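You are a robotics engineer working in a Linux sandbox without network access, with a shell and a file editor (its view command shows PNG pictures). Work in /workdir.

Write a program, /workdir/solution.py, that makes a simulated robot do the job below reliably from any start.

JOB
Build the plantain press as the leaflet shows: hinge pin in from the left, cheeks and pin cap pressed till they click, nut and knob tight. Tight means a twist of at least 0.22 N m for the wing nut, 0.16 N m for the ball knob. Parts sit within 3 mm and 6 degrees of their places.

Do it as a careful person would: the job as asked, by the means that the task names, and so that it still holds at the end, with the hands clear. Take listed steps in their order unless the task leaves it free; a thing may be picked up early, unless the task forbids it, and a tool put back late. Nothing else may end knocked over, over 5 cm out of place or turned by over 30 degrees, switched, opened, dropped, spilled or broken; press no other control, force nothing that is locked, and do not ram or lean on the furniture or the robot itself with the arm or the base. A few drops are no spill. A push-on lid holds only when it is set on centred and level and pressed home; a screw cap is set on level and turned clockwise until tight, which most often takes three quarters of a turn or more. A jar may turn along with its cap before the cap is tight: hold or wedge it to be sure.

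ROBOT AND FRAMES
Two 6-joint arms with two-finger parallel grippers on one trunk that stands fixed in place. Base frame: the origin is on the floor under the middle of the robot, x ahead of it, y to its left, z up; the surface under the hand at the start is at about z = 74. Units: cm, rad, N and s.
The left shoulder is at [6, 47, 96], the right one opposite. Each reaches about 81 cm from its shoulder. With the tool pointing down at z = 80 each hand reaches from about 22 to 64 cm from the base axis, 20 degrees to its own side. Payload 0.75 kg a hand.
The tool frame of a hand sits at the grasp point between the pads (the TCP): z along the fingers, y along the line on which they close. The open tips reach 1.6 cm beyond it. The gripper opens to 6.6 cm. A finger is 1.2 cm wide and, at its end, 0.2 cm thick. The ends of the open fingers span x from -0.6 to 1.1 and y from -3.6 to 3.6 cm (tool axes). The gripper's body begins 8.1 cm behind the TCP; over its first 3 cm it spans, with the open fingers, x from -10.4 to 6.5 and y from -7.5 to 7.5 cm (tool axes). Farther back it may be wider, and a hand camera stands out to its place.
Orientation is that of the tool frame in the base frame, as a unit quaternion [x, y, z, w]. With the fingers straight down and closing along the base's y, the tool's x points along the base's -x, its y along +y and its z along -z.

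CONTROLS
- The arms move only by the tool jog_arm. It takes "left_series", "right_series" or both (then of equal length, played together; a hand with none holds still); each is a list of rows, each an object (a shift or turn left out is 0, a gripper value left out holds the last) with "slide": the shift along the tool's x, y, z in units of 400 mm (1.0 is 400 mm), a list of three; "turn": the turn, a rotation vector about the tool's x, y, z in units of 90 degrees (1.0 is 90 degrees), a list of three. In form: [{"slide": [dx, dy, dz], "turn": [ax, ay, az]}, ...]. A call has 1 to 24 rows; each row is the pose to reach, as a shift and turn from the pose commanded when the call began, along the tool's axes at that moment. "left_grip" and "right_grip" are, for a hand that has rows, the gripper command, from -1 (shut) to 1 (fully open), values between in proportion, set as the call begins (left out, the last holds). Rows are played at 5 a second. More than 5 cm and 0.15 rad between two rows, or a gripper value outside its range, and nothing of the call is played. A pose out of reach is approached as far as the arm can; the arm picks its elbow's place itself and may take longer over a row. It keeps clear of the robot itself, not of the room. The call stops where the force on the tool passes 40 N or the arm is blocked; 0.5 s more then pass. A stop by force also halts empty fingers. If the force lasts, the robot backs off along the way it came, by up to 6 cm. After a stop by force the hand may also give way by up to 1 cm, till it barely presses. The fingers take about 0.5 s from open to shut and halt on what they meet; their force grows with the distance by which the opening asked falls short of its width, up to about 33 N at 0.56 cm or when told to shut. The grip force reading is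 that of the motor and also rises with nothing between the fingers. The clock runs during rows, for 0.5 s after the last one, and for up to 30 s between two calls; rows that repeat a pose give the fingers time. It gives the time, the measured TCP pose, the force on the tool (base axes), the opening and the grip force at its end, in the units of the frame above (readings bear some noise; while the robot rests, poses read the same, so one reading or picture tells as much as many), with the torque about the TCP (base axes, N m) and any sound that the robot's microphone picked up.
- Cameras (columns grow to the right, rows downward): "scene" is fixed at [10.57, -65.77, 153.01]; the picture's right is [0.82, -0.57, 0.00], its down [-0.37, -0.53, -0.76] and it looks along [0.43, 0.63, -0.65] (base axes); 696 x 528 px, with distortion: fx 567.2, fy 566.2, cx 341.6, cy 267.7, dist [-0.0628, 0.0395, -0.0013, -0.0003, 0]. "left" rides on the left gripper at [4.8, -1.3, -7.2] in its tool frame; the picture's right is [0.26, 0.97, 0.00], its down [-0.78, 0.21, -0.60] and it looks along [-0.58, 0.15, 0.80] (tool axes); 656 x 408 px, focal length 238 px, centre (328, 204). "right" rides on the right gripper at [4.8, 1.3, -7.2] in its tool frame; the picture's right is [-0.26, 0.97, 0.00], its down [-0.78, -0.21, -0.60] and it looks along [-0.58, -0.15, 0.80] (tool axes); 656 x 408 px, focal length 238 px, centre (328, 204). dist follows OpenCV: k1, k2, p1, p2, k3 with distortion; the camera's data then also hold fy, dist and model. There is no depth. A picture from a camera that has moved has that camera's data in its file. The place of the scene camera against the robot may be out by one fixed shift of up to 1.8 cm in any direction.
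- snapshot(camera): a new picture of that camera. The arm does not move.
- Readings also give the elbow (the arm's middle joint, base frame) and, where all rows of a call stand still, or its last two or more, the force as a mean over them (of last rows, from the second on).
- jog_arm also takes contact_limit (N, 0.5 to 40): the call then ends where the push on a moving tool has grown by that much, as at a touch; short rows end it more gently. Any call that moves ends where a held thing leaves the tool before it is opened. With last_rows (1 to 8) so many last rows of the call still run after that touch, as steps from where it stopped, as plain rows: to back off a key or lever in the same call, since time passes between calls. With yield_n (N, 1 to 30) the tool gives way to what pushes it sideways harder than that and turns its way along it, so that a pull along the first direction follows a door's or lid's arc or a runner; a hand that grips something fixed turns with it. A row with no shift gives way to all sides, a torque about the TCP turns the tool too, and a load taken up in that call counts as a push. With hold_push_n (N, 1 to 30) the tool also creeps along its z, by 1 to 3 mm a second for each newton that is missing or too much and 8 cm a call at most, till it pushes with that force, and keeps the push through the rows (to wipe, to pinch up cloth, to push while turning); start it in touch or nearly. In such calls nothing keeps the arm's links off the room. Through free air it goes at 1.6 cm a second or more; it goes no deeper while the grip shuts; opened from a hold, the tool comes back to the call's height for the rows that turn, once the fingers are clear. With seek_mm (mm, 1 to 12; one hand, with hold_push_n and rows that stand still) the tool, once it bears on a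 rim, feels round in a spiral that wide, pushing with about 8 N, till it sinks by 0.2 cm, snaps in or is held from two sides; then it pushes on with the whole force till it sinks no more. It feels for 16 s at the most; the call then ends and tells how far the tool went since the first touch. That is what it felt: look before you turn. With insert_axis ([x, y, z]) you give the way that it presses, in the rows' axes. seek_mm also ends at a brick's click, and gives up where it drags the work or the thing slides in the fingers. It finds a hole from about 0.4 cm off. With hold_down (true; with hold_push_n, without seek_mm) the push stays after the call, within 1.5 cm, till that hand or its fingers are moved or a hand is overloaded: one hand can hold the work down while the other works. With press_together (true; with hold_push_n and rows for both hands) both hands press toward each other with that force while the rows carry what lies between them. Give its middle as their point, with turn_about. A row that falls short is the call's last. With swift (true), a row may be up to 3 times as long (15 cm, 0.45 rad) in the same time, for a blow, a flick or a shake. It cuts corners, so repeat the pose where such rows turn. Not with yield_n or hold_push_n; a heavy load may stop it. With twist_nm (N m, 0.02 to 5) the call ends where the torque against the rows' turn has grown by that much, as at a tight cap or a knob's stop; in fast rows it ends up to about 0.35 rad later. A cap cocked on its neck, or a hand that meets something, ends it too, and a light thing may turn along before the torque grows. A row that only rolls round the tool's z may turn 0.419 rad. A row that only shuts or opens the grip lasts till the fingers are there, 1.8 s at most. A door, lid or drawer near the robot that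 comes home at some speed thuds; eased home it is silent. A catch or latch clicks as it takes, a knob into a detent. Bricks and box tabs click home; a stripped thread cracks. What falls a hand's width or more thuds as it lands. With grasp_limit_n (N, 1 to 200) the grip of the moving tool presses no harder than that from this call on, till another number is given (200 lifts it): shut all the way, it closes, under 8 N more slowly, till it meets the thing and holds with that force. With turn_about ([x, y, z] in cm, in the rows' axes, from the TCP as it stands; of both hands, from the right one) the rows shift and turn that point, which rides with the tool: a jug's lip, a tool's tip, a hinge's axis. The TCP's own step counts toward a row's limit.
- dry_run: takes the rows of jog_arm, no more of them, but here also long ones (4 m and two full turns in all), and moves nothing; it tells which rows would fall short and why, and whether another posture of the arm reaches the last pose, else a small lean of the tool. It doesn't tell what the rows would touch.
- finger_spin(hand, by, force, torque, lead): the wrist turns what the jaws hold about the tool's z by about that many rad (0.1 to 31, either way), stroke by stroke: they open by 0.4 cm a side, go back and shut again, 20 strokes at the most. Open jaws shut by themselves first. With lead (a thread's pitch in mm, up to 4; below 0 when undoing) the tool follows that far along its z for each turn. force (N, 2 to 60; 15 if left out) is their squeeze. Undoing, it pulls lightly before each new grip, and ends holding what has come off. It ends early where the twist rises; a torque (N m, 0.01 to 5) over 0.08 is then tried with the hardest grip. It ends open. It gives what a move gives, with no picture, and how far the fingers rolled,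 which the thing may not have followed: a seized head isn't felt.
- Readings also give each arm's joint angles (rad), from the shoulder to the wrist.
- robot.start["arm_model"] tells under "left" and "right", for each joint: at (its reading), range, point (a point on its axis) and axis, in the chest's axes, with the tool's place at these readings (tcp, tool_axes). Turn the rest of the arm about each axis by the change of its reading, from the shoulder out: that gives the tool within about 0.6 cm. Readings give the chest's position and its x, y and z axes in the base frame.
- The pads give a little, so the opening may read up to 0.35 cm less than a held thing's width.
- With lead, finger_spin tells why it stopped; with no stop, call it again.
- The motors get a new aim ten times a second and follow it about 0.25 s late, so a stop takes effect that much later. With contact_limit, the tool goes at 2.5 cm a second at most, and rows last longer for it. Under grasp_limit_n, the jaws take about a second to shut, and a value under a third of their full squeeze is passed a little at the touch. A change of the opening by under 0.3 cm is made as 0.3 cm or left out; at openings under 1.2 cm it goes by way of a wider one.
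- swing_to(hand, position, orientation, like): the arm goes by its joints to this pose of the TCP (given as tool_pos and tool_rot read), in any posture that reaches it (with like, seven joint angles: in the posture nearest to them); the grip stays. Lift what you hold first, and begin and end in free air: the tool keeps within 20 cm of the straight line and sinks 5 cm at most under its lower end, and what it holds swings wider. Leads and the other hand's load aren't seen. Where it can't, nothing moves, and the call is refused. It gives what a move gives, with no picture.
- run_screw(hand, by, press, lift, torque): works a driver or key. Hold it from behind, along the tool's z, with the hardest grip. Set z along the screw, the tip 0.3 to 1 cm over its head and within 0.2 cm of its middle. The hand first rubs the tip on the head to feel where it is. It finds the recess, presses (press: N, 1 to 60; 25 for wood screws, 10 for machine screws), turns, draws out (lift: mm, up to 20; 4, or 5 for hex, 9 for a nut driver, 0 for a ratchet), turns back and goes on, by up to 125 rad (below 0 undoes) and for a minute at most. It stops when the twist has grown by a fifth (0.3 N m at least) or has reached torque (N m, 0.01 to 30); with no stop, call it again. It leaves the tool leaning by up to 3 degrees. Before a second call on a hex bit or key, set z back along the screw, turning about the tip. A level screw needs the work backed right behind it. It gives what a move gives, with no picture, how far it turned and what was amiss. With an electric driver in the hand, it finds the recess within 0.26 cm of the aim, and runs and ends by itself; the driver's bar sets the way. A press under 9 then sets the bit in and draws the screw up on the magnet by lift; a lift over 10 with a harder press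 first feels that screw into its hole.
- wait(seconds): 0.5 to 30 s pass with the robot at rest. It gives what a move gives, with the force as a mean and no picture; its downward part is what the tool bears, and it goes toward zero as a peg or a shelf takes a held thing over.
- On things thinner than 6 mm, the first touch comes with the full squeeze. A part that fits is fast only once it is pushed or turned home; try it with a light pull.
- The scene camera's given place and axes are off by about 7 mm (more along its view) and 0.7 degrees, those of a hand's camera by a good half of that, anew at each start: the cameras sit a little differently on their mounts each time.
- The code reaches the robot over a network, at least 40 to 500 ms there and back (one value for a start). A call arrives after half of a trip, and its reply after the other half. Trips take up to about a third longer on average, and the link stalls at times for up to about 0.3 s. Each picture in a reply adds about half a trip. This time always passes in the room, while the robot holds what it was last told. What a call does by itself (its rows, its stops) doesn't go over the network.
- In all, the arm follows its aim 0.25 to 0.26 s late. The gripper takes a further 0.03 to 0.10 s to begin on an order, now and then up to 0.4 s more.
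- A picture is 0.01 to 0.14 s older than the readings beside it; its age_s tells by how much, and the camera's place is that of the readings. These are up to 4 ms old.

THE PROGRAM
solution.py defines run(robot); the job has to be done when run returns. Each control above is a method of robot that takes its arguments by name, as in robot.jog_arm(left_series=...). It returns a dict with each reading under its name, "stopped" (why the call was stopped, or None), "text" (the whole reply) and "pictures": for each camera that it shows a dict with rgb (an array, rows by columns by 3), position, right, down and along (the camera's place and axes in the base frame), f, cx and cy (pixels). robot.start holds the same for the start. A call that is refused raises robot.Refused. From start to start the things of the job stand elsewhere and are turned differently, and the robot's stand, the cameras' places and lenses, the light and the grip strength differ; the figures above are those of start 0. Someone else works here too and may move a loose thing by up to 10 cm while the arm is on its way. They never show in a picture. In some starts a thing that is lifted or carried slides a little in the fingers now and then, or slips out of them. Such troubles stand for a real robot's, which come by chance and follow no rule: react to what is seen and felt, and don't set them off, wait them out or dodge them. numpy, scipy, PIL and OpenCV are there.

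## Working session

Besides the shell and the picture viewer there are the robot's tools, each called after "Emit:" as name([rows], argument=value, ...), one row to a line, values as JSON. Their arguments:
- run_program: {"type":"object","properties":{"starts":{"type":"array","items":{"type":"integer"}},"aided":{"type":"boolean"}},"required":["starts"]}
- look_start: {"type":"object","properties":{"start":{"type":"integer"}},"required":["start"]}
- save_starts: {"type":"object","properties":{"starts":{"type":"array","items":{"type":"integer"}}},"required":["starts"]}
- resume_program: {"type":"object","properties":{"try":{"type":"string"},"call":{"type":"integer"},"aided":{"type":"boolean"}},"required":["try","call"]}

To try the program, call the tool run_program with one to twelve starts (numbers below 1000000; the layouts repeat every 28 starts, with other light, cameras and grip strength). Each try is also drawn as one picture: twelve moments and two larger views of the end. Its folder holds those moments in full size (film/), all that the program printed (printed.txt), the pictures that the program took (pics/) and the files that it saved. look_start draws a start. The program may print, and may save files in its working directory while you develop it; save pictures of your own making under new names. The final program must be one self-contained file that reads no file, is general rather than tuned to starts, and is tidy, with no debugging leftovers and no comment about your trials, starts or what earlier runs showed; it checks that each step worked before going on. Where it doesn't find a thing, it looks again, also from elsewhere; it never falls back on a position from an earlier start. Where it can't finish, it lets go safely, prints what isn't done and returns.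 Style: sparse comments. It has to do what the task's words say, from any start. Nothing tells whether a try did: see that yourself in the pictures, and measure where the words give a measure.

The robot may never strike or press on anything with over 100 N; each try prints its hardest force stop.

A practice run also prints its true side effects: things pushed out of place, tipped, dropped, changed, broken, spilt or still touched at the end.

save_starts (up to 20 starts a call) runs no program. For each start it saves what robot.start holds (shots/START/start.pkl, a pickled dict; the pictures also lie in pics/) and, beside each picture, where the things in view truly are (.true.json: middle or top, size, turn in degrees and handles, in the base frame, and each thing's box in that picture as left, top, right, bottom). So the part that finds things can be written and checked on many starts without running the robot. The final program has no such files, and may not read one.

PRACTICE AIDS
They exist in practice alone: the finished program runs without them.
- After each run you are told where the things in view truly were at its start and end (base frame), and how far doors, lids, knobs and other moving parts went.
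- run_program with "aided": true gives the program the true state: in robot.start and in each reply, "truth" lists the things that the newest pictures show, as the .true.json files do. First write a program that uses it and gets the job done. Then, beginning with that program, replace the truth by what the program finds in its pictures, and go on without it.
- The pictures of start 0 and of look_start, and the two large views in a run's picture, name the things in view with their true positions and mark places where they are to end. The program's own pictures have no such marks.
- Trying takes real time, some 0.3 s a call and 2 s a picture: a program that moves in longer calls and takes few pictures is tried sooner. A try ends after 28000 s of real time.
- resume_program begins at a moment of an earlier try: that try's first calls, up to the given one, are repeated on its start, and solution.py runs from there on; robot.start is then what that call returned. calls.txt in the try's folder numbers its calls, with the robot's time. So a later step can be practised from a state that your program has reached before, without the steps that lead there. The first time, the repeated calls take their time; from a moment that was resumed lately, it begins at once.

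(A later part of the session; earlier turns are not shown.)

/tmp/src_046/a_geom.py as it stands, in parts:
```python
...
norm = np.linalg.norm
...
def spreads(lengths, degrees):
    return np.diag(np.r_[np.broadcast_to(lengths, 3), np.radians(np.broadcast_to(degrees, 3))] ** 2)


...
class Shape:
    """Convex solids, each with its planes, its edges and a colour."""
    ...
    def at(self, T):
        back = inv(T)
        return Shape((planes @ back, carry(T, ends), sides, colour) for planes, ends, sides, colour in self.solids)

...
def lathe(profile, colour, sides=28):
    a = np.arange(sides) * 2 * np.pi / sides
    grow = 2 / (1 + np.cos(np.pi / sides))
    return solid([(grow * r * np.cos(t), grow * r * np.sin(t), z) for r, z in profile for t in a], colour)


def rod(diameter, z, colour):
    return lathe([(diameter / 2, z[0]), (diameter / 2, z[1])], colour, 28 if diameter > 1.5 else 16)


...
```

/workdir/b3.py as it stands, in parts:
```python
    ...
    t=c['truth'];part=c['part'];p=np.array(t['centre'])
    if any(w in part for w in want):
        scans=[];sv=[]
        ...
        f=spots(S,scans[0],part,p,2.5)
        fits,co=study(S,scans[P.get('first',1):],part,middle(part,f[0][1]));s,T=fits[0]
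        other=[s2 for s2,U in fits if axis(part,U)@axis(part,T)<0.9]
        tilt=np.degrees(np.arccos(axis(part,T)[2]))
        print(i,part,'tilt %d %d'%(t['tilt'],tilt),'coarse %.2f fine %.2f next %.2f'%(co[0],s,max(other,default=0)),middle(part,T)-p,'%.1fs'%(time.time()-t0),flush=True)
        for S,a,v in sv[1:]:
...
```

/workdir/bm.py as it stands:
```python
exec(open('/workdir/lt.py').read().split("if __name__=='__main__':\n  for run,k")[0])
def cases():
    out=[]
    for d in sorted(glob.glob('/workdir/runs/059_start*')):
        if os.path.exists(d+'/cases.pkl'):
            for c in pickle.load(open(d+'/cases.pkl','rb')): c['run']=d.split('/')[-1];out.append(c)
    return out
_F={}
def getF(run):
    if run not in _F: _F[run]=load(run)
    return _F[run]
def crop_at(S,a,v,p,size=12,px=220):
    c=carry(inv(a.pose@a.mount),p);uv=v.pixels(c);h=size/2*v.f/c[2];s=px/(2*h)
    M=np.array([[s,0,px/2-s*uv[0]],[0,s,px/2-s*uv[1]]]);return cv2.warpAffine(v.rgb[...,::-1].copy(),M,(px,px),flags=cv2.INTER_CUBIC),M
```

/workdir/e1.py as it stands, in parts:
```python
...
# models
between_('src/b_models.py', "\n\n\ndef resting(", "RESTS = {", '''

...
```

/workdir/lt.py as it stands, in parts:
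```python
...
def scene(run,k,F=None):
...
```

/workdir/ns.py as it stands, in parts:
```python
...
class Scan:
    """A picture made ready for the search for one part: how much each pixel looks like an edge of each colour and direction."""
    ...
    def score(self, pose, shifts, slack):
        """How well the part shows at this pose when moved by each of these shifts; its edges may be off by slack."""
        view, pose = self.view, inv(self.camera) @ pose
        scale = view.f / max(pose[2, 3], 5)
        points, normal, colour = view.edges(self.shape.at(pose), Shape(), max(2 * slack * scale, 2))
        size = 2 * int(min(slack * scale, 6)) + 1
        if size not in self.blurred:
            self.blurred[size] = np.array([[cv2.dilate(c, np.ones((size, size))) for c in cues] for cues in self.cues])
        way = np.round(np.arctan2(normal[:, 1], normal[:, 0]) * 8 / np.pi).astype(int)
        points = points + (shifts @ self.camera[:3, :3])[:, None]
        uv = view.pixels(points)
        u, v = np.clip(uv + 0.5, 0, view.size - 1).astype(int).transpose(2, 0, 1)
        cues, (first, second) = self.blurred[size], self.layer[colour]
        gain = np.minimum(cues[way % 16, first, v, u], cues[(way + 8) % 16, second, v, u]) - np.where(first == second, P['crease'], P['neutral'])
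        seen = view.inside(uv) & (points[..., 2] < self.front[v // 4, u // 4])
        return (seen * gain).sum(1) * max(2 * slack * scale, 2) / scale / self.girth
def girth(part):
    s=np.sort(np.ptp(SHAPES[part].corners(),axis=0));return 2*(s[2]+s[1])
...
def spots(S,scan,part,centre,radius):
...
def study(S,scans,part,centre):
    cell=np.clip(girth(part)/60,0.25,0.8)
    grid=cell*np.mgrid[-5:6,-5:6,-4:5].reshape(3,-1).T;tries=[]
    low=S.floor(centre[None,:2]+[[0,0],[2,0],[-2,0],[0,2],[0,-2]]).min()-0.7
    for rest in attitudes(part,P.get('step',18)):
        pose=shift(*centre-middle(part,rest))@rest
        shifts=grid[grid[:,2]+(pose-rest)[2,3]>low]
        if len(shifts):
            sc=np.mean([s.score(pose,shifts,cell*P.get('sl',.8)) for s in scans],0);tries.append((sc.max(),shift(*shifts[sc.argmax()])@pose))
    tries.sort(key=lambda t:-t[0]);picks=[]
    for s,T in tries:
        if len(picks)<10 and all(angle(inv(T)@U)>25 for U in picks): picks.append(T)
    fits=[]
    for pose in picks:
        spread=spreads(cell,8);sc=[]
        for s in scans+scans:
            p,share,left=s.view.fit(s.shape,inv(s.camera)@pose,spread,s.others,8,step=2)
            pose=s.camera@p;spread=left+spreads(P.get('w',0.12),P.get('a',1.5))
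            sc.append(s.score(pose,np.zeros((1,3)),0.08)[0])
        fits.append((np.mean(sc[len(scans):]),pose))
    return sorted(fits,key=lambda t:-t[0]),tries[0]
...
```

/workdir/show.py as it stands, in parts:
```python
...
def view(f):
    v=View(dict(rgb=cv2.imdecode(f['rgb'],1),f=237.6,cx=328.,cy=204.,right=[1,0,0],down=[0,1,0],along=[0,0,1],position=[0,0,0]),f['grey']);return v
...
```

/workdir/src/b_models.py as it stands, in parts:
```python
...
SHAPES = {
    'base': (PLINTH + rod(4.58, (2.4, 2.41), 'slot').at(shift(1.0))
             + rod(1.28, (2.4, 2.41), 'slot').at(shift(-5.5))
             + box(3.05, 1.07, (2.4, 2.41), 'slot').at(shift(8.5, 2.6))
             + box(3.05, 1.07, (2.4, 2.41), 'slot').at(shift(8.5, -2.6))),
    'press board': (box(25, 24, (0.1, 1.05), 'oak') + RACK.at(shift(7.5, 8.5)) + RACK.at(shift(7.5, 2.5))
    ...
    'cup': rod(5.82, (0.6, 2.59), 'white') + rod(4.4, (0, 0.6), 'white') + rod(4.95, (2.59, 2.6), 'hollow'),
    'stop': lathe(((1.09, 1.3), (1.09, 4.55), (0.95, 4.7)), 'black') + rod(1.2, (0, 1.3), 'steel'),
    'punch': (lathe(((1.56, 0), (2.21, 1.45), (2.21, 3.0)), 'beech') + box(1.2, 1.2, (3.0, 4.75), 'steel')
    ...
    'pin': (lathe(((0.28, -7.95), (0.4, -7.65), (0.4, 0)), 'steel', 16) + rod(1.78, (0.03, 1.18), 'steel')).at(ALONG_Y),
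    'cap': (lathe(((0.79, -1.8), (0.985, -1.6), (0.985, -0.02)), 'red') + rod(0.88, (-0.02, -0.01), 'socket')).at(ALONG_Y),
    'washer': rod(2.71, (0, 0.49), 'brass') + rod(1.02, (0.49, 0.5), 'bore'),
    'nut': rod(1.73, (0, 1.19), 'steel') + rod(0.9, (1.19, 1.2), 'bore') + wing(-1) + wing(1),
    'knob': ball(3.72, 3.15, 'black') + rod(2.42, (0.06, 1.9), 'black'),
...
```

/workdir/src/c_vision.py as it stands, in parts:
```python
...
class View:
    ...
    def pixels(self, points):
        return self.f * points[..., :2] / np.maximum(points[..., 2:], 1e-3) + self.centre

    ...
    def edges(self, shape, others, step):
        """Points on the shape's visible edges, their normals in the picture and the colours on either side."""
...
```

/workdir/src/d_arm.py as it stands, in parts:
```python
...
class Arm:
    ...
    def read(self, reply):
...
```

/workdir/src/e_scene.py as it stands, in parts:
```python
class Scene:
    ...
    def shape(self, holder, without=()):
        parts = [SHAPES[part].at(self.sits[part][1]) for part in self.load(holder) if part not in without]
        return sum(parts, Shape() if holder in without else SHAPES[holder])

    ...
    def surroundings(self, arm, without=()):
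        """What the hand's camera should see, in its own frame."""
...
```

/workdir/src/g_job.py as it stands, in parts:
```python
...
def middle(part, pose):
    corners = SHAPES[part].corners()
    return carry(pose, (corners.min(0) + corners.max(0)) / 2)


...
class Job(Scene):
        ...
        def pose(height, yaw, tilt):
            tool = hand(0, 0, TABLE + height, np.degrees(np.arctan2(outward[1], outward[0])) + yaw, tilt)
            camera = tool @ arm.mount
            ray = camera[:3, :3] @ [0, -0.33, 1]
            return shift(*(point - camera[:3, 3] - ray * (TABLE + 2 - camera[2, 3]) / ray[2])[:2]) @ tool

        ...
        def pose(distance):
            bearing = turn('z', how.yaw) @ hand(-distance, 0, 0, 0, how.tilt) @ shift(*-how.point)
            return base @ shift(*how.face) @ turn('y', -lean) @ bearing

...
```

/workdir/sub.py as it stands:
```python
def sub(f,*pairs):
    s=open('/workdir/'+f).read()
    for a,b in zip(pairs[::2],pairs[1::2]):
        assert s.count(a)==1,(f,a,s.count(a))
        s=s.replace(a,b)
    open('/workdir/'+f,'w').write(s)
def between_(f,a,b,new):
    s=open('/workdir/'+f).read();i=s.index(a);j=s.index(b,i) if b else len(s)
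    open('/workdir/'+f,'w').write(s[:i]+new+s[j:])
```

View /workdir/v/a.png

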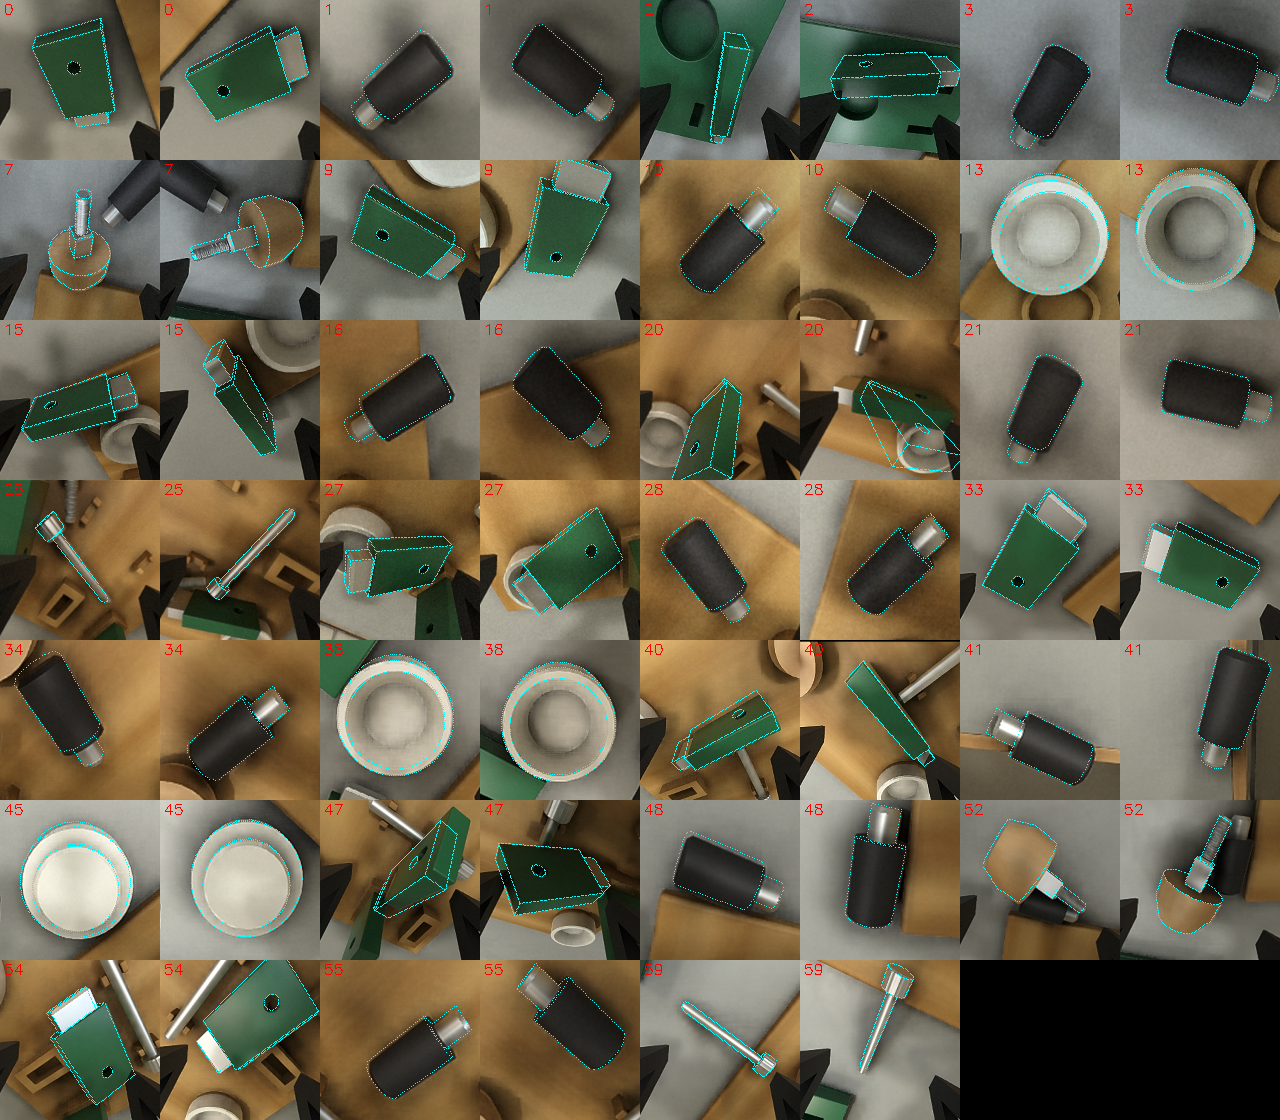

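View /workdir/v/b.png

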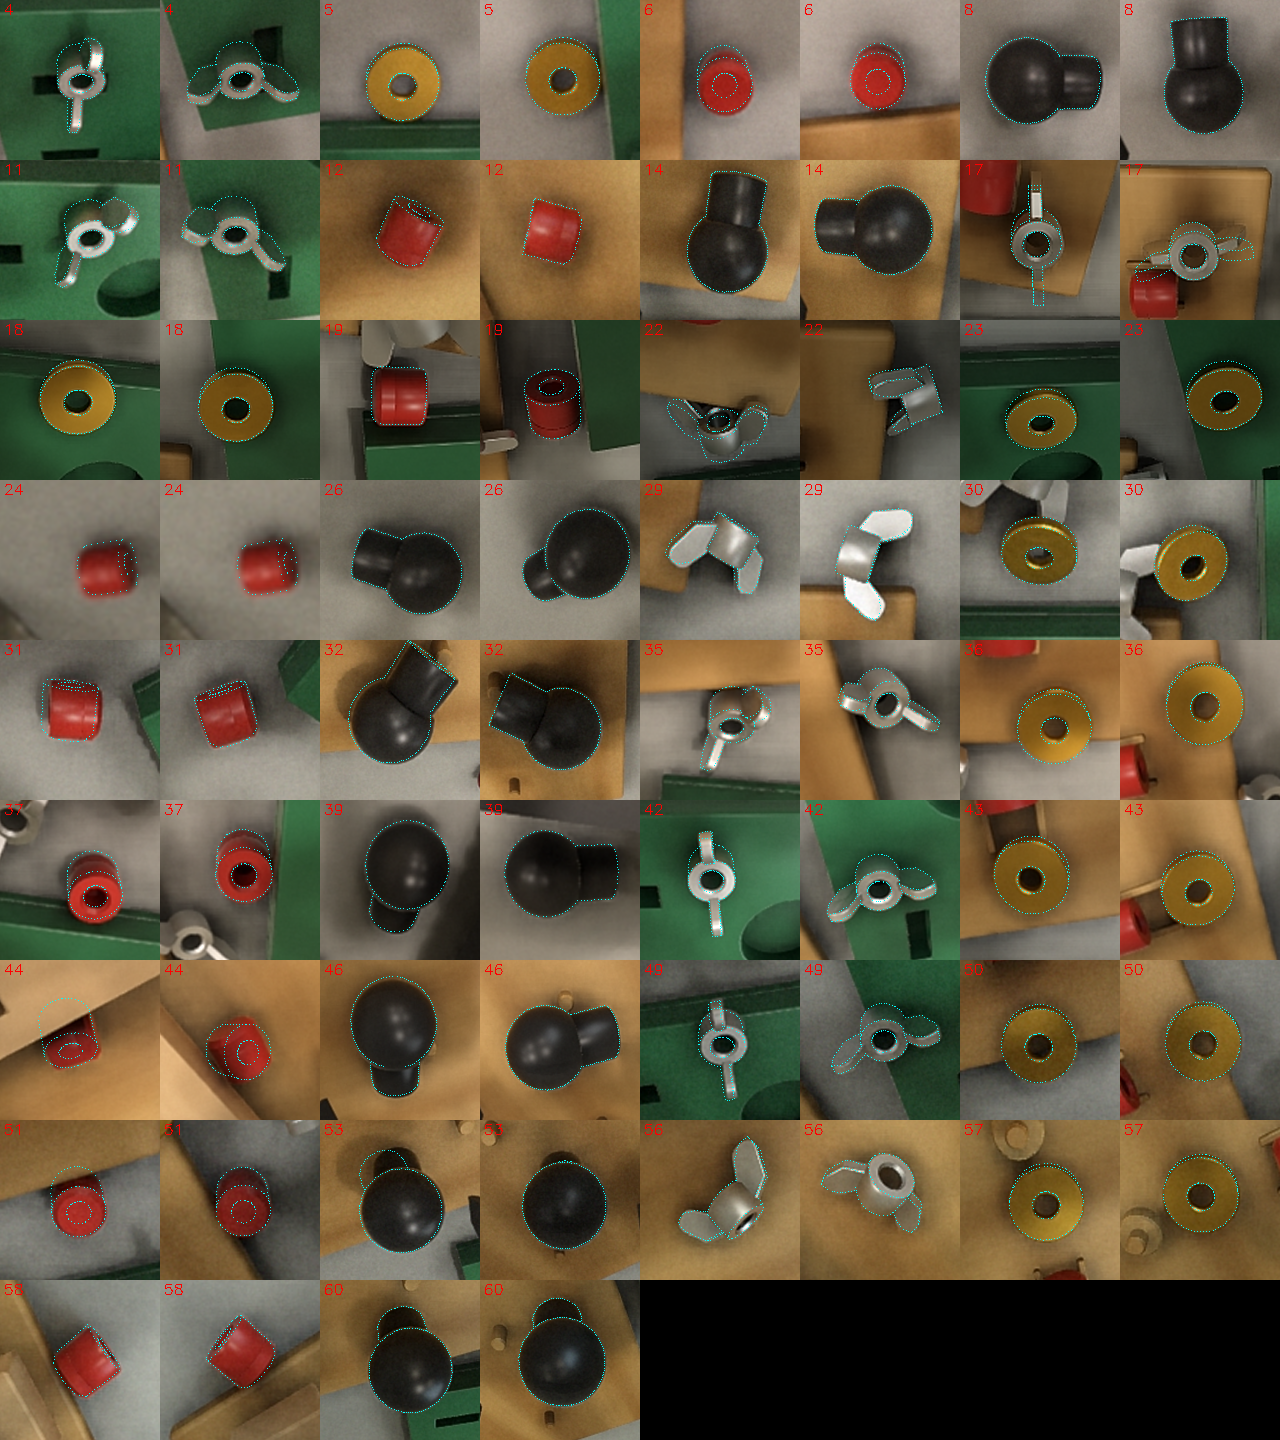

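```bash
cd /workdir; python3 - <<'E'
from sub import *
sub('src/b_models.py',"rod(1.2, (0, 1.3), 'steel'),","lathe(((0.45, 0), (0.58, 0.2), (0.58, 1.3)), 'steel', 16),",
"((0.79, -1.8), (0.985, -1.6),","((0.85, -1.8), (0.985, -1.6),",
"rod(0.9, (1.19, 1.2), 'bore')","rod(0.9, (-0.01, 1.2), 'bore')")
sub('ns.py',"np.mgrid[-5:6,-5:6,-4:5]","np.mgrid[-6:7,-6:7,-5:6]",
"sc.append(s.score(pose,np.zeros((1,3)),0.08)[0])","sc.append(s.score(pose,np.zeros((1,3)),0.08)[0]);sh.append(share)",
"spread=spreads(cell,8);sc=[]","spread=spreads(cell,8);sc=[];sh=[]",
"fits.append((np.mean(sc[len(scans):]),pose))","fits.append((np.mean(sc[len(scans):]),pose,np.array(sc[len(scans):]),np.array(sh[len(scans):])))",
"s.others,8,step=2)","s.others,8,step=2,fewest=40)")
sub('b3.py',"s,T=fits[0]","s,T,sc,sh=fits[0]","for s2,U in fits","for s2,U,_,_ in fits","middle(part,T)-p,'%","middle(part,T)-p,sc,sh,'%")
E
cat > b4.py <<'E'
exec(open('/workdir/bm.py').read());exec(open('/workdir/ns.py').read())
C=cases();rng=np.random.default_rng(int(sys.argv[1]))
for i,c in enumerate(C):
    if i%2!=int(sys.argv[1]): continue
    p=np.array(c['truth']['centre'])
    S,a,v=scene(c['run'],c['views'][-1],getF(c['run']))
    cand=[q for q in ['nut','nut','cup','pin','washer','punch','left cheek','right cheek','lever'] if q in S.sits and not ('cheek' in q)]
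    if not cand: continue
    part=str(rng.choice(cand));scans=[]
    for k in c['views'][-2:]:
        S,a,v=scene(c['run'],k,getF(c['run']));s=Scan(v,a.pose@a.mount,SHAPES[part],S.surroundings(a));s.girth=girth(part);scans.append(s)
    f=[x for x in spots(S,scans[0],part,p,12) if norm(middle(part,x[1])-p)>3.5]
    fits,co=study(S,scans,part,middle(part,f[0][1]));s,T,sc,sh=fits[0]
    print(i,part,'wide %.2f coarse %.2f fine %.2f'%(f[0][0],co[0],s),sc,sh,middle(part,T),'%.1f'%norm(middle(part,T)-p),flush=True)
E
export OMP_NUM_THREADS=1; (python3 b3.py a cheek stop cup pin punch > /tmp/o1 2>&1 &  python3 b3.py b nut washer cap knob > /tmp/o2 2>&1; wait); cat /tmp/o1 /tmp/o2 | sort -k2,2 -s;  (python3 b4.py 0 > /tmp/o1 2>&1 &  python3 b4.py 1 > /tmp/o2 2>&1; wait); cat /tmp/o1 /tmp/o2 | sort -k2,2 -s
```

```text
< truncated: earlier output is in /tmp/bash_jobs.1000/c35a9d1e53ae/stdout >
0.79 next 0.53 [ 0.57  0.53 -0.01] [0.8  0.79] [0.89 0.9 ] 23.6s
47 left cheek tilt 60 60 coarse 0.54 fine 0.68 next 0.26 [-0.26  0.31  0.06] [0.55 0.81] [0.57 0.72] 22.4s
4 nut tilt 0 1 coarse 0.56 fine 0.40 next 0.10 [-0.04  0.03 -0.01] [0.44 0.36] [0.58 0.42] 18.5s
11 nut tilt 0 0 coarse 0.78 fine 0.52 next 0.22 [-0.36 -0.14  0.02] [0.6  0.45] [0.63 0.45] 24.2s
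17 nut tilt 180 179 coarse 0.83 fine 0.69 next 0.57 [ 0.13 -0.28  0.2 ] [0.63 0.74] [0.92 0.83] 19.8s
22 nut tilt 82 81 coarse 0.82 fine 0.58 next 0.34 [0.17 0.92 0.19] [0.41 0.74] [0.54 0.86] 18.7s
29 nut tilt 85 78 coarse 0.88 fine 0.79 next 0.32 [-0.12 -0.31  0.16] [0.81 0.77] [0.92 0.78] 19.7s
35 nut tilt 18 18 coarse 0.90 fine 0.76 next 0.22 [-0.49  0.33 -0.2 ] [0.68 0.84] [0.77 0.9 ] 20.1s
42 nut tilt 0 1 coarse 0.79 fine 0.62 next 0.29 [ 0.32 -0.09  0.1 ] [0.67 0.57] [0.71 0.56] 22.9s
49 nut tilt 0 1 coarse 0.78 fine 0.68 next 0.36 [-0.06  0.16  0.1 ] [0.88 0.48] [0.83 0.59] 22.2s
56 nut tilt 124 122 coarse 0.93 fine 0.87 next 0.57 [-0.27  0.1   0.02] [0.88 0.86] [0.89 0.9 ] 15.4s
25 pin tilt 94 84 coarse 0.67 fine 0.64 next 0.44 [ 0.4   0.64 -0.21] [0.56 0.71] [0.7  0.71] 3.2s
59 pin tilt 103 111 coarse 0.63 fine 0.46 next 0.43 [-0.47  0.4  -0.21] [0.32 0.59] [0.51 0.66] 2.4s
7 punch tilt 65 65 coarse 0.99 fine 0.77 next 0.43 [ 0.28  0.13 -0.06] [0.8  0.73] [0.75 0.84] 3.9s
52 punch tilt 90 89 coarse 0.78 fine 0.69 next 0.20 [-0.17  0.1  -0.02] [0.47 0.9 ] [0.92 0.89] 2.8s
0 right cheek tilt 90 89 coarse 1.01 fine 1.08 next 0.60 [ 0.28  0.63 -0.12] [1.2  0.96] [0.95 0.98] 8.8s
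2 right cheek tilt 90 89 coarse 0.85 fine 0.84 next 0.28 [1.04 0.73 0.02] [0.88 0.79] [0.86 0.84] 28.4s
9 right cheek tilt 96 95 coarse 0.92 fine 0.86 next 0.61 [-0.36  0.71 -0.22] [1.06 0.67] [0.99 0.89] 9.5s
20 right cheek tilt 90 22 coarse 0.46 fine 0.26 next 0.16 [1.57 0.57 1.9 ] [ 0.73 -0.2 ] [0.84 0.04] 31.0s
33 right cheek tilt 90 88 coarse 0.98 fine 0.95 next 0.72 [ 0.13 -0.59 -0.01] [1.02 0.87] [0.96 0.98] 12.9s
40 right cheek tilt 90 90 coarse 0.94 fine 0.83 next 0.49 [0.89 0.72 0.02] [0.87 0.79] [0.99 0.98] 15.7s
54 right cheek tilt 90 87 coarse 0.91 fine 0.85 next 0.39 [-0.35  1.22 -0.11] [0.79 0.9 ] [0.92 0.74] 13.2s
1 stop tilt 90 86 coarse 0.72 fine 0.70 next 0.43 [ 0.36  0.1  -0.09] [0.72 0.67] [1.   0.96] 2.9s
3 stop tilt 90 85 coarse 0.66 fine 0.68 next 0.44 [0.96 0.54 0.06] [0.68 0.68] [0.95 0.8 ] 3.2s
10 stop tilt 90 88 coarse 0.63 fine 0.67 next 0.39 [-0.31  0.36 -0.07] [0.64 0.7 ] [0.92 0.98] 2.7s
16 stop tilt 91 89 coarse 0.69 fine 0.69 next 0.42 [0.35 0.13 0.12] [0.65 0.73] [0.96 0.93] 3.3s
21 stop tilt 90 83 coarse 0.68 fine 0.64 next 0.43 [ 0.73  0.32 -0.08] [0.69 0.59] [0.98 0.97] 2.5s
28 stop tilt 90 89 coarse 0.67 fine 0.67 next 0.37 [ 0.78  0.34 -0.03] [0.63 0.7 ] [0.97 0.99] 2.0s
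34 stop tilt 90 86 coarse 0.71 fine 0.66 next 0.35 [ 0.32 -0.49 -0.06] [0.67 0.66] [0.94 0.89] 2.6s
41 stop tilt 90 86 coarse 0.70 fine 0.72 next 0.45 [-0.05  1.23 -0.29] [0.67 0.76] [0.93 0.99] 2.4s
48 stop tilt 90 85 coarse 0.64 fine 0.53 next 0.35 [-0.31  0.36 -0.15] [0.41 0.66] [0.74 0.8 ] 2.2s
55 stop tilt 90 89 coarse 0.67 fine 0.65 next 0.36 [-0.39  1.01 -0.07] [0.59 0.72] [0.94 0.95] 2.3s
5 washer tilt 0 0 coarse 0.91 fine 0.87 next 0.61 [-0.08  0.12  0.09] [0.86 0.89] [0.99 0.96] 2.2s
18 washer tilt 0 0 coarse 0.93 fine 0.81 next 0.67 [ 0.11 -0.18  0.28] [0.84 0.79] [0.79 0.77] 2.7s
23 washer tilt 0 0 coarse 0.86 fine 0.69 next 0.54 [-0.09  0.89  0.21] [0.73 0.66] [0.7  0.64] 2.7s
30 washer tilt 18 19 coarse 0.97 fine 0.85 next 0.68 [ 0.02 -0.35  0.21] [0.85 0.85] [0.99 0.97] 2.2s
36 washer tilt 0 3 coarse 0.98 fine 0.89 next 0.00 [-0.52  0.27  0.19] [0.84 0.93] [0.99 0.97] 2.6s
43 washer tilt 10 9 coarse 0.82 fine 0.77 next 0.70 [ 0.29 -0.15  0.19] [0.72 0.82] [0.93 0.94] 2.0s
50 washer tilt 0 3 coarse 0.98 fine 0.91 next 0.00 [0.05 0.09 0.33] [0.95 0.87] [0.94 0.98] 2.4s
57 washer tilt 0 1 coarse 0.99 fine 0.92 next 0.00 [-0.22  0.11  0.13] [0.88 0.96] [0.98 0.99] 1.8s
Still running in the background as job /tmp/bash_jobs.1000/c35a9d1e53ae (pid 9093).
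```

```bash
cd /workdir; head -21 /tmp/bash_jobs.1000/c35a9d1e53ae/stdout; tail -n +62 /tmp/bash_jobs.1000/c35a9d1e53ae/stdout
```

```text
6 cap tilt 0 178 coarse 1.05 fine 0.95 next 0.60 [-0.12 -0.04  0.02] [1.02 0.87] [0.96 1.  ] 2.0s
12 cap tilt 90 177 coarse 0.86 fine 0.58 next 0.46 [-0.41 -0.03 -0.17] [0.59 0.58] [0.73 0.7 ] 2.7s
19 cap tilt 90 87 coarse 0.84 fine 0.67 next 0.64 [ 0.12 -0.28  0.13] [0.62 0.72] [0.96 0.88] 2.0s
24 cap tilt 90 133 coarse 0.88 fine 0.60 next 0.53 [ 0.91  0.72 -0.18] [0.59 0.6 ] [0.95 0.93] 2.0s
31 cap tilt 90 141 coarse 1.01 fine 0.73 next 0.72 [ 0.18 -0.4  -0.17] [0.74 0.73] [0.7  0.76] 2.6s
37 cap tilt 180 176 coarse 0.99 fine 0.84 next 0.80 [-0.54  0.26  0.2 ] [1.04 0.64] [0.87 0.87] 2.2s
44 cap tilt 90 166 coarse 0.59 fine 0.35 next 0.23 [ 0.46 -0.28 -0.29] [0.26 0.44] [0.72 0.73] 2.0s
51 cap tilt 0 175 coarse 0.99 fine 0.82 next 0.58 [0.11 0.1  0.1 ] [0.85 0.8 ] [0.96 0.91] 1.9s
58 cap tilt 90 90 coarse 0.88 fine 0.71 next 0.59 [-0.17  0.14 -0.02] [0.67 0.76] [0.85 0.82] 1.7s
13 cup tilt 0 0 coarse 1.32 fine 1.12 next 0.76 [-0.43  0.25 -0.04] [1.18 1.05] [0.87 0.91] 5.8s
38 cup tilt 0 0 coarse 1.37 fine 1.11 next 0.91 [ 0.01 -0.26 -0.06] [1.13 1.1 ] [0.9  0.87] 3.2s
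45 cup tilt 180 177 coarse 1.36 fine 1.16 next 0.90 [ 0.38 -0.09 -0.05] [1.13 1.18] [0.99 1.  ] 3.0s
8 knob tilt 78 76 coarse 0.59 fine 0.57 next 0.46 [ 0.01  0.12 -0.01] [0.59 0.54] [1. 1.] 2.9s
14 knob tilt 74 71 coarse 0.61 fine 0.48 next 0.34 [-0.44 -0.04 -0.01] [0.43 0.52] [0.98 1.  ] 3.1s
26 knob tilt 78 76 coarse 0.67 fine 0.61 next 0.47 [ 0.57  0.52 -0.03] [0.55 0.67] [1. 1.] 2.7s
32 knob tilt 77 76 coarse 0.46 fine 0.36 next 0.27 [-0.03 -0.55  0.  ] [0.36 0.36] [0.97 0.83] 3.2s
39 knob tilt 77 75 coarse 0.65 fine 0.56 next 0.41 [-0.17 -0.08 -0.21] [0.61 0.5 ] [0.99 1.  ] 2.4s
46 knob tilt 77 75 coarse 0.61 fine 0.50 next 0.40 [ 0.23 -0.15  0.04] [0.56 0.43] [1.   0.99] 2.8s
53 knob tilt 0 11 coarse 0.44 fine 0.38 next 0.33 [ 0.19  0.15 -0.01] [0.33 0.42] [0.74 0.99] 2.7s
60 knob tilt 0 0 coarse 0.49 fine 0.42 next 0.36 [-0.36  0.17  0.04] [0.34 0.5 ] [0.93 0.99] 2.5s
15 left cheek tilt 90 89 coarse 0.72 fine 0.61 next 0.54 [ 0.41  0.15 -0.03] [0.75 0.48] [0.81 0.71] 23.8s
8 cup wide 0.41 coarse 0.30 fine 0.06 [ 0.14 -0.02] [0.5  0.06] [23.77  6.08 77.78] 13.2
12 cup wide 0.50 coarse 0.44 fine 0.27 [0.4  0.14] [0.45 0.62] [ 62.08 -18.56  76.94] 13.7
48 cup wide 0.20 coarse 0.18 fine -0.04 [-0.15  0.07] [0.01 0.54] [48.04 21.81 79.18] 4.8
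11 cup wide 0.53 coarse 0.20 fine 0.09 [ 0.22 -0.04] [0.6  0.14] [32.36  0.83 76.21] 8.8
25 cup wide 0.28 coarse 0.24 fine 0.08 [0.12 0.04] [0.82 0.47] [62.56 32.43 76.95] 9.2
37 cup wide 0.12 coarse 0.18 fine -0.11 [-0.05 -0.17] [0.26 0.07] [41.25  0.21 76.05] 2.1
57 cup wide 0.16 coarse 0.12 fine -0.08 [-0.08 -0.08] [0.04 0.23] [ 43.98 -12.81  78.32] 6.2
59 cup wide 0.35 coarse 0.52 fine 0.16 [0.09 0.22] [0.16 0.27] [46.95 23.03 76.36] 2.5
18 lever wide 0.16 coarse 0.16 fine -0.03 [-0.06  0.  ] [0.27 0.  ] [44.76 18.79 79.9 ] 17.6
22 lever wide 0.27 coarse 0.23 fine -0.03 [-0.05 -0.02] [0.46 0.01] [44.34 17.14 80.71] 17.7
28 lever wide 0.47 coarse 0.39 fine 0.05 [0.02 0.07] [0.16 0.18] [58.84 39.69 76.82] 10.4
38 lever wide 0.36 coarse 0.19 fine 0.05 [ 0.11 -0.01] [0.26 0.05] [50.02 31.15 75.28] 14.5
42 lever wide 0.31 coarse 0.21 fine 0.01 [0.01 0.  ] [0.52 0.42] [42.68 20.08 79.58] 18.8
50 lever wide 0.34 coarse 0.36 fine 0.04 [0.05 0.03] [0.19 0.14] [ 46.67 -10.5   77.88] 8.5
60 lever wide 0.30 coarse 0.29 fine -0.00 [-0. -0.] [0.4 0. ] [52.63 11.64 81.97] 15.2
5 lever wide 0.33 coarse 0.34 fine 0.02 [ 0.07 -0.02] [0.39 0.08] [43.89 16.24 79.49] 17.6
7 lever wide 0.49 coarse 0.32 fine 0.00 [ 0.02 -0.02] [0.25 0.1 ] [41.95 28.42 78.66] 10.7
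13 lever wide 0.41 coarse 0.27 fine 0.08 [0.15 0.02] [0.31 0.28] [47.68 33.05 78.31] 10.3
15 lever wide 0.32 coarse 0.19 fine 0.10 [0.19 0.  ] [0.67 0.  ] [56.19 36.13 76.32] 14.8
21 lever wide 0.40 coarse 0.30 fine 0.03 [0.05 0.01] [0.33 0.21] [41.94 39.28 78.29] 15.8
41 lever wide 0.55 coarse 0.43 fine 0.27 [0.39 0.14] [0.57 0.25] [50.69 75.48 78.42] 4.1
43 lever wide 0.18 coarse 0.18 fine 0.01 [ 0.03 -0.  ] [0.54 0.  ] [40.74 12.7  82.19] 19.9
45 lever wide 0.41 coarse 0.22 fine -0.01 [ 0.07 -0.09] [0.18 0.15] [48.89 25.32 78.78] 12.2
49 lever wide 0.24 coarse 0.20 fine 0.01 [0.03 0.  ] [0.54 0.  ] [46.41 17.51 79.69] 17.7
10 nut wide 0.29 coarse 0.37 fine 0.20 [0.11 0.29] [0.4 0.7] [49.49 42.63 76.82] 9.3
16 nut wide 0.45 coarse 0.24 fine 0.08 [ 0.17 -0.02] [0.38 0.23] [55.84 37.05 76.8 ] 11.5
40 nut wide 0.46 coarse 0.23 fine -0.02 [ 0.04 -0.09] [0.28 0.23] [51.48 31.5  78.07] 3.9
54 nut wide 0.51 coarse 0.39 fine 0.24 [0.21 0.27] [0.57 0.33] [52.55 43.59 76.74] 5.5
9 nut wide 0.71 coarse 0.45 fine 0.17 [0.19 0.15] [0.43 0.39] [63.24 38.79 75.22] 4.6
6 pin wide 0.50 coarse 0.36 fine 0.12 [0.12 0.12] [0.35 0.34] [43.01  3.61 80.88] 11.2
14 pin wide 0.34 coarse 0.31 fine 0.09 [0.13 0.05] [0.61 0.26] [40.58  2.33 80.34] 6.8
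34 pin wide 0.33 coarse 0.41 fine 0.01 [0.   0.01] [0.95 0.97] [48.53 37.04 76.51] 7.3
46 pin wide 0.40 coarse 0.25 fine 0.11 [0.21 0.  ] [0.65 0.  ] [40.92 -1.03 79.41] 10.6
52 pin wide 0.51 coarse 0.47 fine 0.22 [0.12 0.31] [0.32 0.49] [43.93 24.84 77.52] 3.3
1 pin wide 0.39 coarse 0.29 fine 0.09 [0.05 0.14] [0.31 0.48] [34.85 34.52 75.91] 3.7
3 pin wide 0.32 coarse 0.32 fine 0.09 [0.08 0.11] [0.42 0.43] [33.76 23.6  75.45] 3.1
17 pin wide 0.30 coarse 0.26 fine 0.08 [0.07 0.09] [0.42 0.31] [49.44 -1.97 75.41] 6.6
19 pin wide 0.41 coarse 0.32 fine 0.11 [0.04 0.17] [0.28 0.41] [47.98 -1.83 78.78] 4.7
23 pin wide 0.39 coarse 0.33 fine 0.03 [0.05 0.01] [0.39 0.24] [41.99  2.   76.99] 4.8
29 pin wide 0.58 coarse 0.46 fine 0.10 [0.1 0.1] [0.28 0.32] [44.12 -2.2  75.82] 3.2
31 pin wide 0.40 coarse 0.24 fine 0.02 [0.01 0.04] [0.15 0.21] [44.69 -0.42 77.5 ] 6.3
39 pin wide 0.49 coarse 0.33 fine 0.10 [0.16 0.04] [0.34 0.32] [19.24  4.63 76.47] 6.0
47 pin wide 0.29 coarse 0.11 fine -0.04 [-0.03 -0.05] [0.07 0.08] [52.19 45.52 78.22] 6.3
51 pin wide 0.54 coarse 0.32 fine 0.10 [0.14 0.05] [0.42 0.3 ] [45.84 -2.04 76.8 ] 2.5
53 pin wide 0.49 coarse 0.24 fine 0.05 [ 0.11 -0.02] [0.39 0.24] [51.17 -3.08 78.16] 5.2
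0 punch wide 0.43 coarse 0.20 fine 0.07 [0.13 0.02] [0.17 0.31] [59.62 35.53 76.02] 6.5
24 punch wide 0.42 coarse 0.44 fine -0.04 [-0.05 -0.03] [0.35 0.38] [ 72.22 -11.42  77.57] 10.4
26 punch wide 0.18 coarse 0.09 fine 0.00 [-0.  0.] [0.23 0.46] [59.23 -5.04 77.2 ] 14.8
30 punch wide 0.43 coarse 0.43 fine 0.08 [0.05 0.11] [0.3  0.22] [41.68 -3.94 74.96] 3.8
32 punch wide 0.58 coarse 0.30 fine 0.02 [0.04 0.  ] [0.2 0. ] [45.74 -7.64 79.29] 9.8
36 punch wide 0.40 coarse 0.28 fine -0.01 [ 0.01 -0.02] [0.31 0.24] [43.24 -1.7  75.71] 3.9
44 punch wide 0.31 coarse 0.29 fine 0.08 [0.11 0.05] [0.23 0.25] [ 60.33 -17.99  79.62] 13.6
56 punch wide 0.39 coarse 0.30 fine 0.09 [0.11 0.06] [0.11 0.33] [ 55.44 -17.41  76.87] 10.7
58 punch wide 0.49 coarse 0.27 fine 0.05 [0.09 0.02] [0.23 0.53] [ 41.5  -13.07  79.43] 9.9
27 punch wide 0.52 coarse 0.36 fine 0.08 [ 0.18 -0.03] [0.25 0.18] [67.24 32.01 78.03] 3.3
55 punch wide 0.25 coarse 0.28 fine 0.09 [0.09 0.1 ] [0.18 0.1 ] [46.37 31.77 77.56] 6.6
2 washer wide 0.18 coarse 0.14 fine 0.02 [ 0.13 -0.09] [0.44 0.17] [45.65 -2.11 76.15] 15.0
4 washer wide 0.07 coarse 0.04 fine 0.02 [ 0.1  -0.05] [0.47 0.  ] [46.49 -2.81 77.99] 7.1
20 washer wide 0.20 coarse 0.10 fine 0.00 [0. 0.] [0.42 0.  ] [60.86 45.85 75.69] 13.5
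33 washer wide 0.28 coarse 0.10 fine 0.04 [0.08 0.  ] [0.5 0. ] [55.81 25.94 75.75] 8.6
35 washer wide 0.03 coarse -0.04 fine -0.09 [-0.04 -0.14] [0.   0.12] [51.81 -2.81 75.88] 8.0
```

```bash
cd /workdir; python3 - <<'E'
from sub import *
sub('ns.py',"""        points, normal, colour = view.edges(self.shape.at(pose), Shape(), max(2 * slack * scale, 2))
""","""        step = max(2 * slack * scale, 2)
        points, normal, colour = view.edges(self.shape.at(pose), Shape(), step)
        apart = view.pixels(points) - view.pixels(points)[:, None]
        twins = (abs((apart * normal).sum(-1)) < 1.5 + 0.6 * step) & (abs(np.cross(apart, normal)) < 0.55 * step) & (abs(normal @ normal.T) > 0.9)
""","return (seen * gain).sum(1) * max(2 * slack * scale, 2) / scale / self.girth","return (seen * gain) @ (1 / twins.sum(0)) * step / scale / self.girth")
sub('b3.py',"        fits,co=study","        if 'V' in os.environ: print([(round(s,2),middle(part,T)-p) for s,T in f])\n        fits,co=study","if any(w in part for w in want):","if any(w in part or w==str(i) for w in want):")
E
export OMP_NUM_THREADS=1; (V=1 python3 b3.py a 20 15 pin punch cup > /tmp/o1 2>&1 &  python3 b3.py b  cap washer > /tmp/o2 2>&1; wait); cat /tmp/o1 /tmp/o2 
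```

```text
<string>:42: DeprecationWarning: Arrays of 2-dimensional vectors are deprecated. Use arrays of 3-dimensional vectors instead. (deprecated in NumPy 2.0)
[(np.float64(0.86), array([0.74, 0.49, 0.27])), (np.float64(0.41), array([1.7 , 2.45, 0.27])), (np.float64(0.21), array([-1.72,  0.62, -0.68]))]
7 punch tilt 65 65 coarse 0.74 fine 0.69 next 0.33 [ 0.28  0.13 -0.06] [0.72 0.66] [0.75 0.84] 3.6s
[(np.float64(0.72), array([-0.55,  0.37,  1.28])), (np.float64(0.28), array([-0.55, -1.55,  0.67])), (np.float64(0.17), array([ 1.78, -1.33,  0.42])), (np.float64(0.13), array([ 1.78, -1.72,  0.42]))]
13 cup tilt 0 0 coarse 0.82 fine 0.89 next 0.60 [-0.43  0.25 -0.04] [0.95 0.84] [0.88 0.92] 5.9s
[(np.float64(0.38), array([ 0.8 , -0.02, -0.03])), (np.float64(0.16), array([-0.55,  2.5 ,  1.26]))]
15 left cheek tilt 90 89 coarse 0.68 fine 0.57 next 0.50 [ 0.41  0.15 -0.03] [0.68 0.46] [0.82 0.71] 23.4s
[(np.float64(0.36), array([2.3 , 0.54, 2.39])), (np.float64(0.23), array([-0.85, -0.02,  1.81])), (np.float64(0.21), array([ 1.63, -1.26,  1.81])), (np.float64(0.13), array([-1.02, -1.29,  1.73]))]
20 right cheek tilt 90 20 coarse 0.42 fine 0.24 next 0.16 [1.47 0.46 2.01] [ 0.72 -0.23] [0.91 0.02] 30.7s
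[(np.float64(0.65), array([-0.36,  0.19,  2.36])), (np.float64(0.54), array([0.41, 0.41, 0.19])), (np.float64(0.49), array([0.41, 1.87, 0.19])), (np.float64(0.44), array([0.05, 1.87, 0.19]))]
25 pin tilt 94 84 coarse 0.61 fine 0.60 next 0.44 [ 0.4   0.64 -0.21] [0.5  0.69] [0.7  0.71] 3.2s
[(np.float64(0.74), array([ 0.1 , -0.24,  1.28])), (np.float64(0.69), array([ 0.22, -0.94,  0.  ])), (np.float64(0.46), array([-1.2 , -0.09,  1.28])), (np.float64(0.38), array([-1.2 , -0.87,  1.28]))]
38 cup tilt 0 0 coarse 0.90 fine 0.93 next 0.74 [ 0.01 -0.25 -0.04] [0.93 0.92] [0.88 0.87] 4.7s
[(np.float64(0.75), array([0.22, 0.08, 1.28])), (np.float64(0.22), array([ 2.17, -0.55,  0.  ]))]
45 cup tilt 180 178 coarse 0.85 fine 0.88 next 0.75 [ 0.38 -0.08 -0.03] [0.87 0.9 ] [0.97 1.  ] 4.3s
[(np.float64(0.57), array([-0.16, -0.16,  0.02]))]
52 punch tilt 90 89 coarse 0.62 fine 0.62 next 0.23 [-0.17  0.1  -0.01] [0.46 0.79] [0.91 0.88] 3.3s
[(np.float64(0.54), array([-0.32,  0.41, -0.51])), (np.float64(0.44), array([-1.09, -0.17,  1.66]))]
59 pin tilt 103 75 coarse 0.58 fine 0.46 next 0.43 [-0.47  0.4  -0.17] [0.5  0.43] [0.84 0.89] 1.8s
<string>:42: DeprecationWarning: Arrays of 2-dimensional vectors are deprecated. Use arrays of 3-dimensional vectors instead. (deprecated in NumPy 2.0)
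5 washer tilt 0 0 coarse 0.61 fine 0.61 next 0.00 [-0.08  0.12  0.09] [0.57 0.64] [0.99 0.96] 1.9s
6 cap tilt 0 178 coarse 0.64 fine 0.61 next 0.55 [-0.12 -0.04  0.01] [0.66 0.56] [0.94 0.98] 2.3s
12 cap tilt 90 90 coarse 0.54 fine 0.38 next 0.37 [-0.35 -0.14 -0.02] [0.34 0.42] [0.77 1.  ] 2.5s
18 washer tilt 0 0 coarse 0.58 fine 0.61 next 0.52 [ 0.1  -0.18  0.29] [0.63 0.6 ] [0.8  0.76] 2.9s
19 cap tilt 90 89 coarse 0.63 fine 0.55 next 0.52 [ 0.12 -0.28  0.11] [0.51 0.59] [0.92 0.85] 1.9s
23 washer tilt 0 2 coarse 0.57 fine 0.57 next 0.46 [-0.08  0.89  0.19] [0.58 0.55] [0.69 0.63] 2.6s
24 cap tilt 90 89 coarse 0.60 fine 0.41 next 0.33 [ 1.35  0.51 -0.6 ] [0.41 0.42] [0.82 0.8 ] 1.9s
30 washer tilt 18 19 coarse 0.62 fine 0.67 next 0.58 [-0.01 -0.35  0.26] [0.71 0.64] [0.96 0.97] 2.5s
31 cap tilt 90 129 coarse 0.70 fine 0.58 next 0.57 [ 0.17 -0.43 -0.11] [0.58 0.57] [0.91 0.99] 2.4s
36 washer tilt 0 3 coarse 0.57 fine 0.58 next 0.00 [-0.52  0.27  0.19] [0.54 0.62] [0.99 0.97] 2.3s
37 cap tilt 180 2 coarse 0.71 fine 0.64 next 0.56 [-0.54  0.24 -0.05] [0.73 0.54] [0.86 0.95] 2.0s
43 washer tilt 10 10 coarse 0.51 fine 0.55 next 0.43 [ 0.28 -0.15  0.22] [0.52 0.58] [0.95 0.94] 2.0s
44 cap tilt 90 89 coarse 0.39 fine 0.30 next 0.24 [ 0.31 -0.25 -0.12] [0.24 0.37] [0.98 0.97] 2.3s
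50 washer tilt 0 5 coarse 0.60 fine 0.59 next 0.54 [0.06 0.09 0.29] [0.59 0.58] [0.97 0.99] 2.3s
51 cap tilt 0 177 coarse 0.61 fine 0.54 next 0.50 [0.13 0.05 0.07] [0.5  0.59] [0.96 0.96] 1.9s
57 washer tilt 0 2 coarse 0.59 fine 0.57 next 0.00 [-0.25  0.11  0.2 ] [0.55 0.59] [0.98 1.  ] 2.5s
58 cap tilt 90 89 coarse 0.58 fine 0.54 next 0.49 [-0.21  0.13  0.01] [0.48 0.6 ] [0.79 0.85] 2.6s
```

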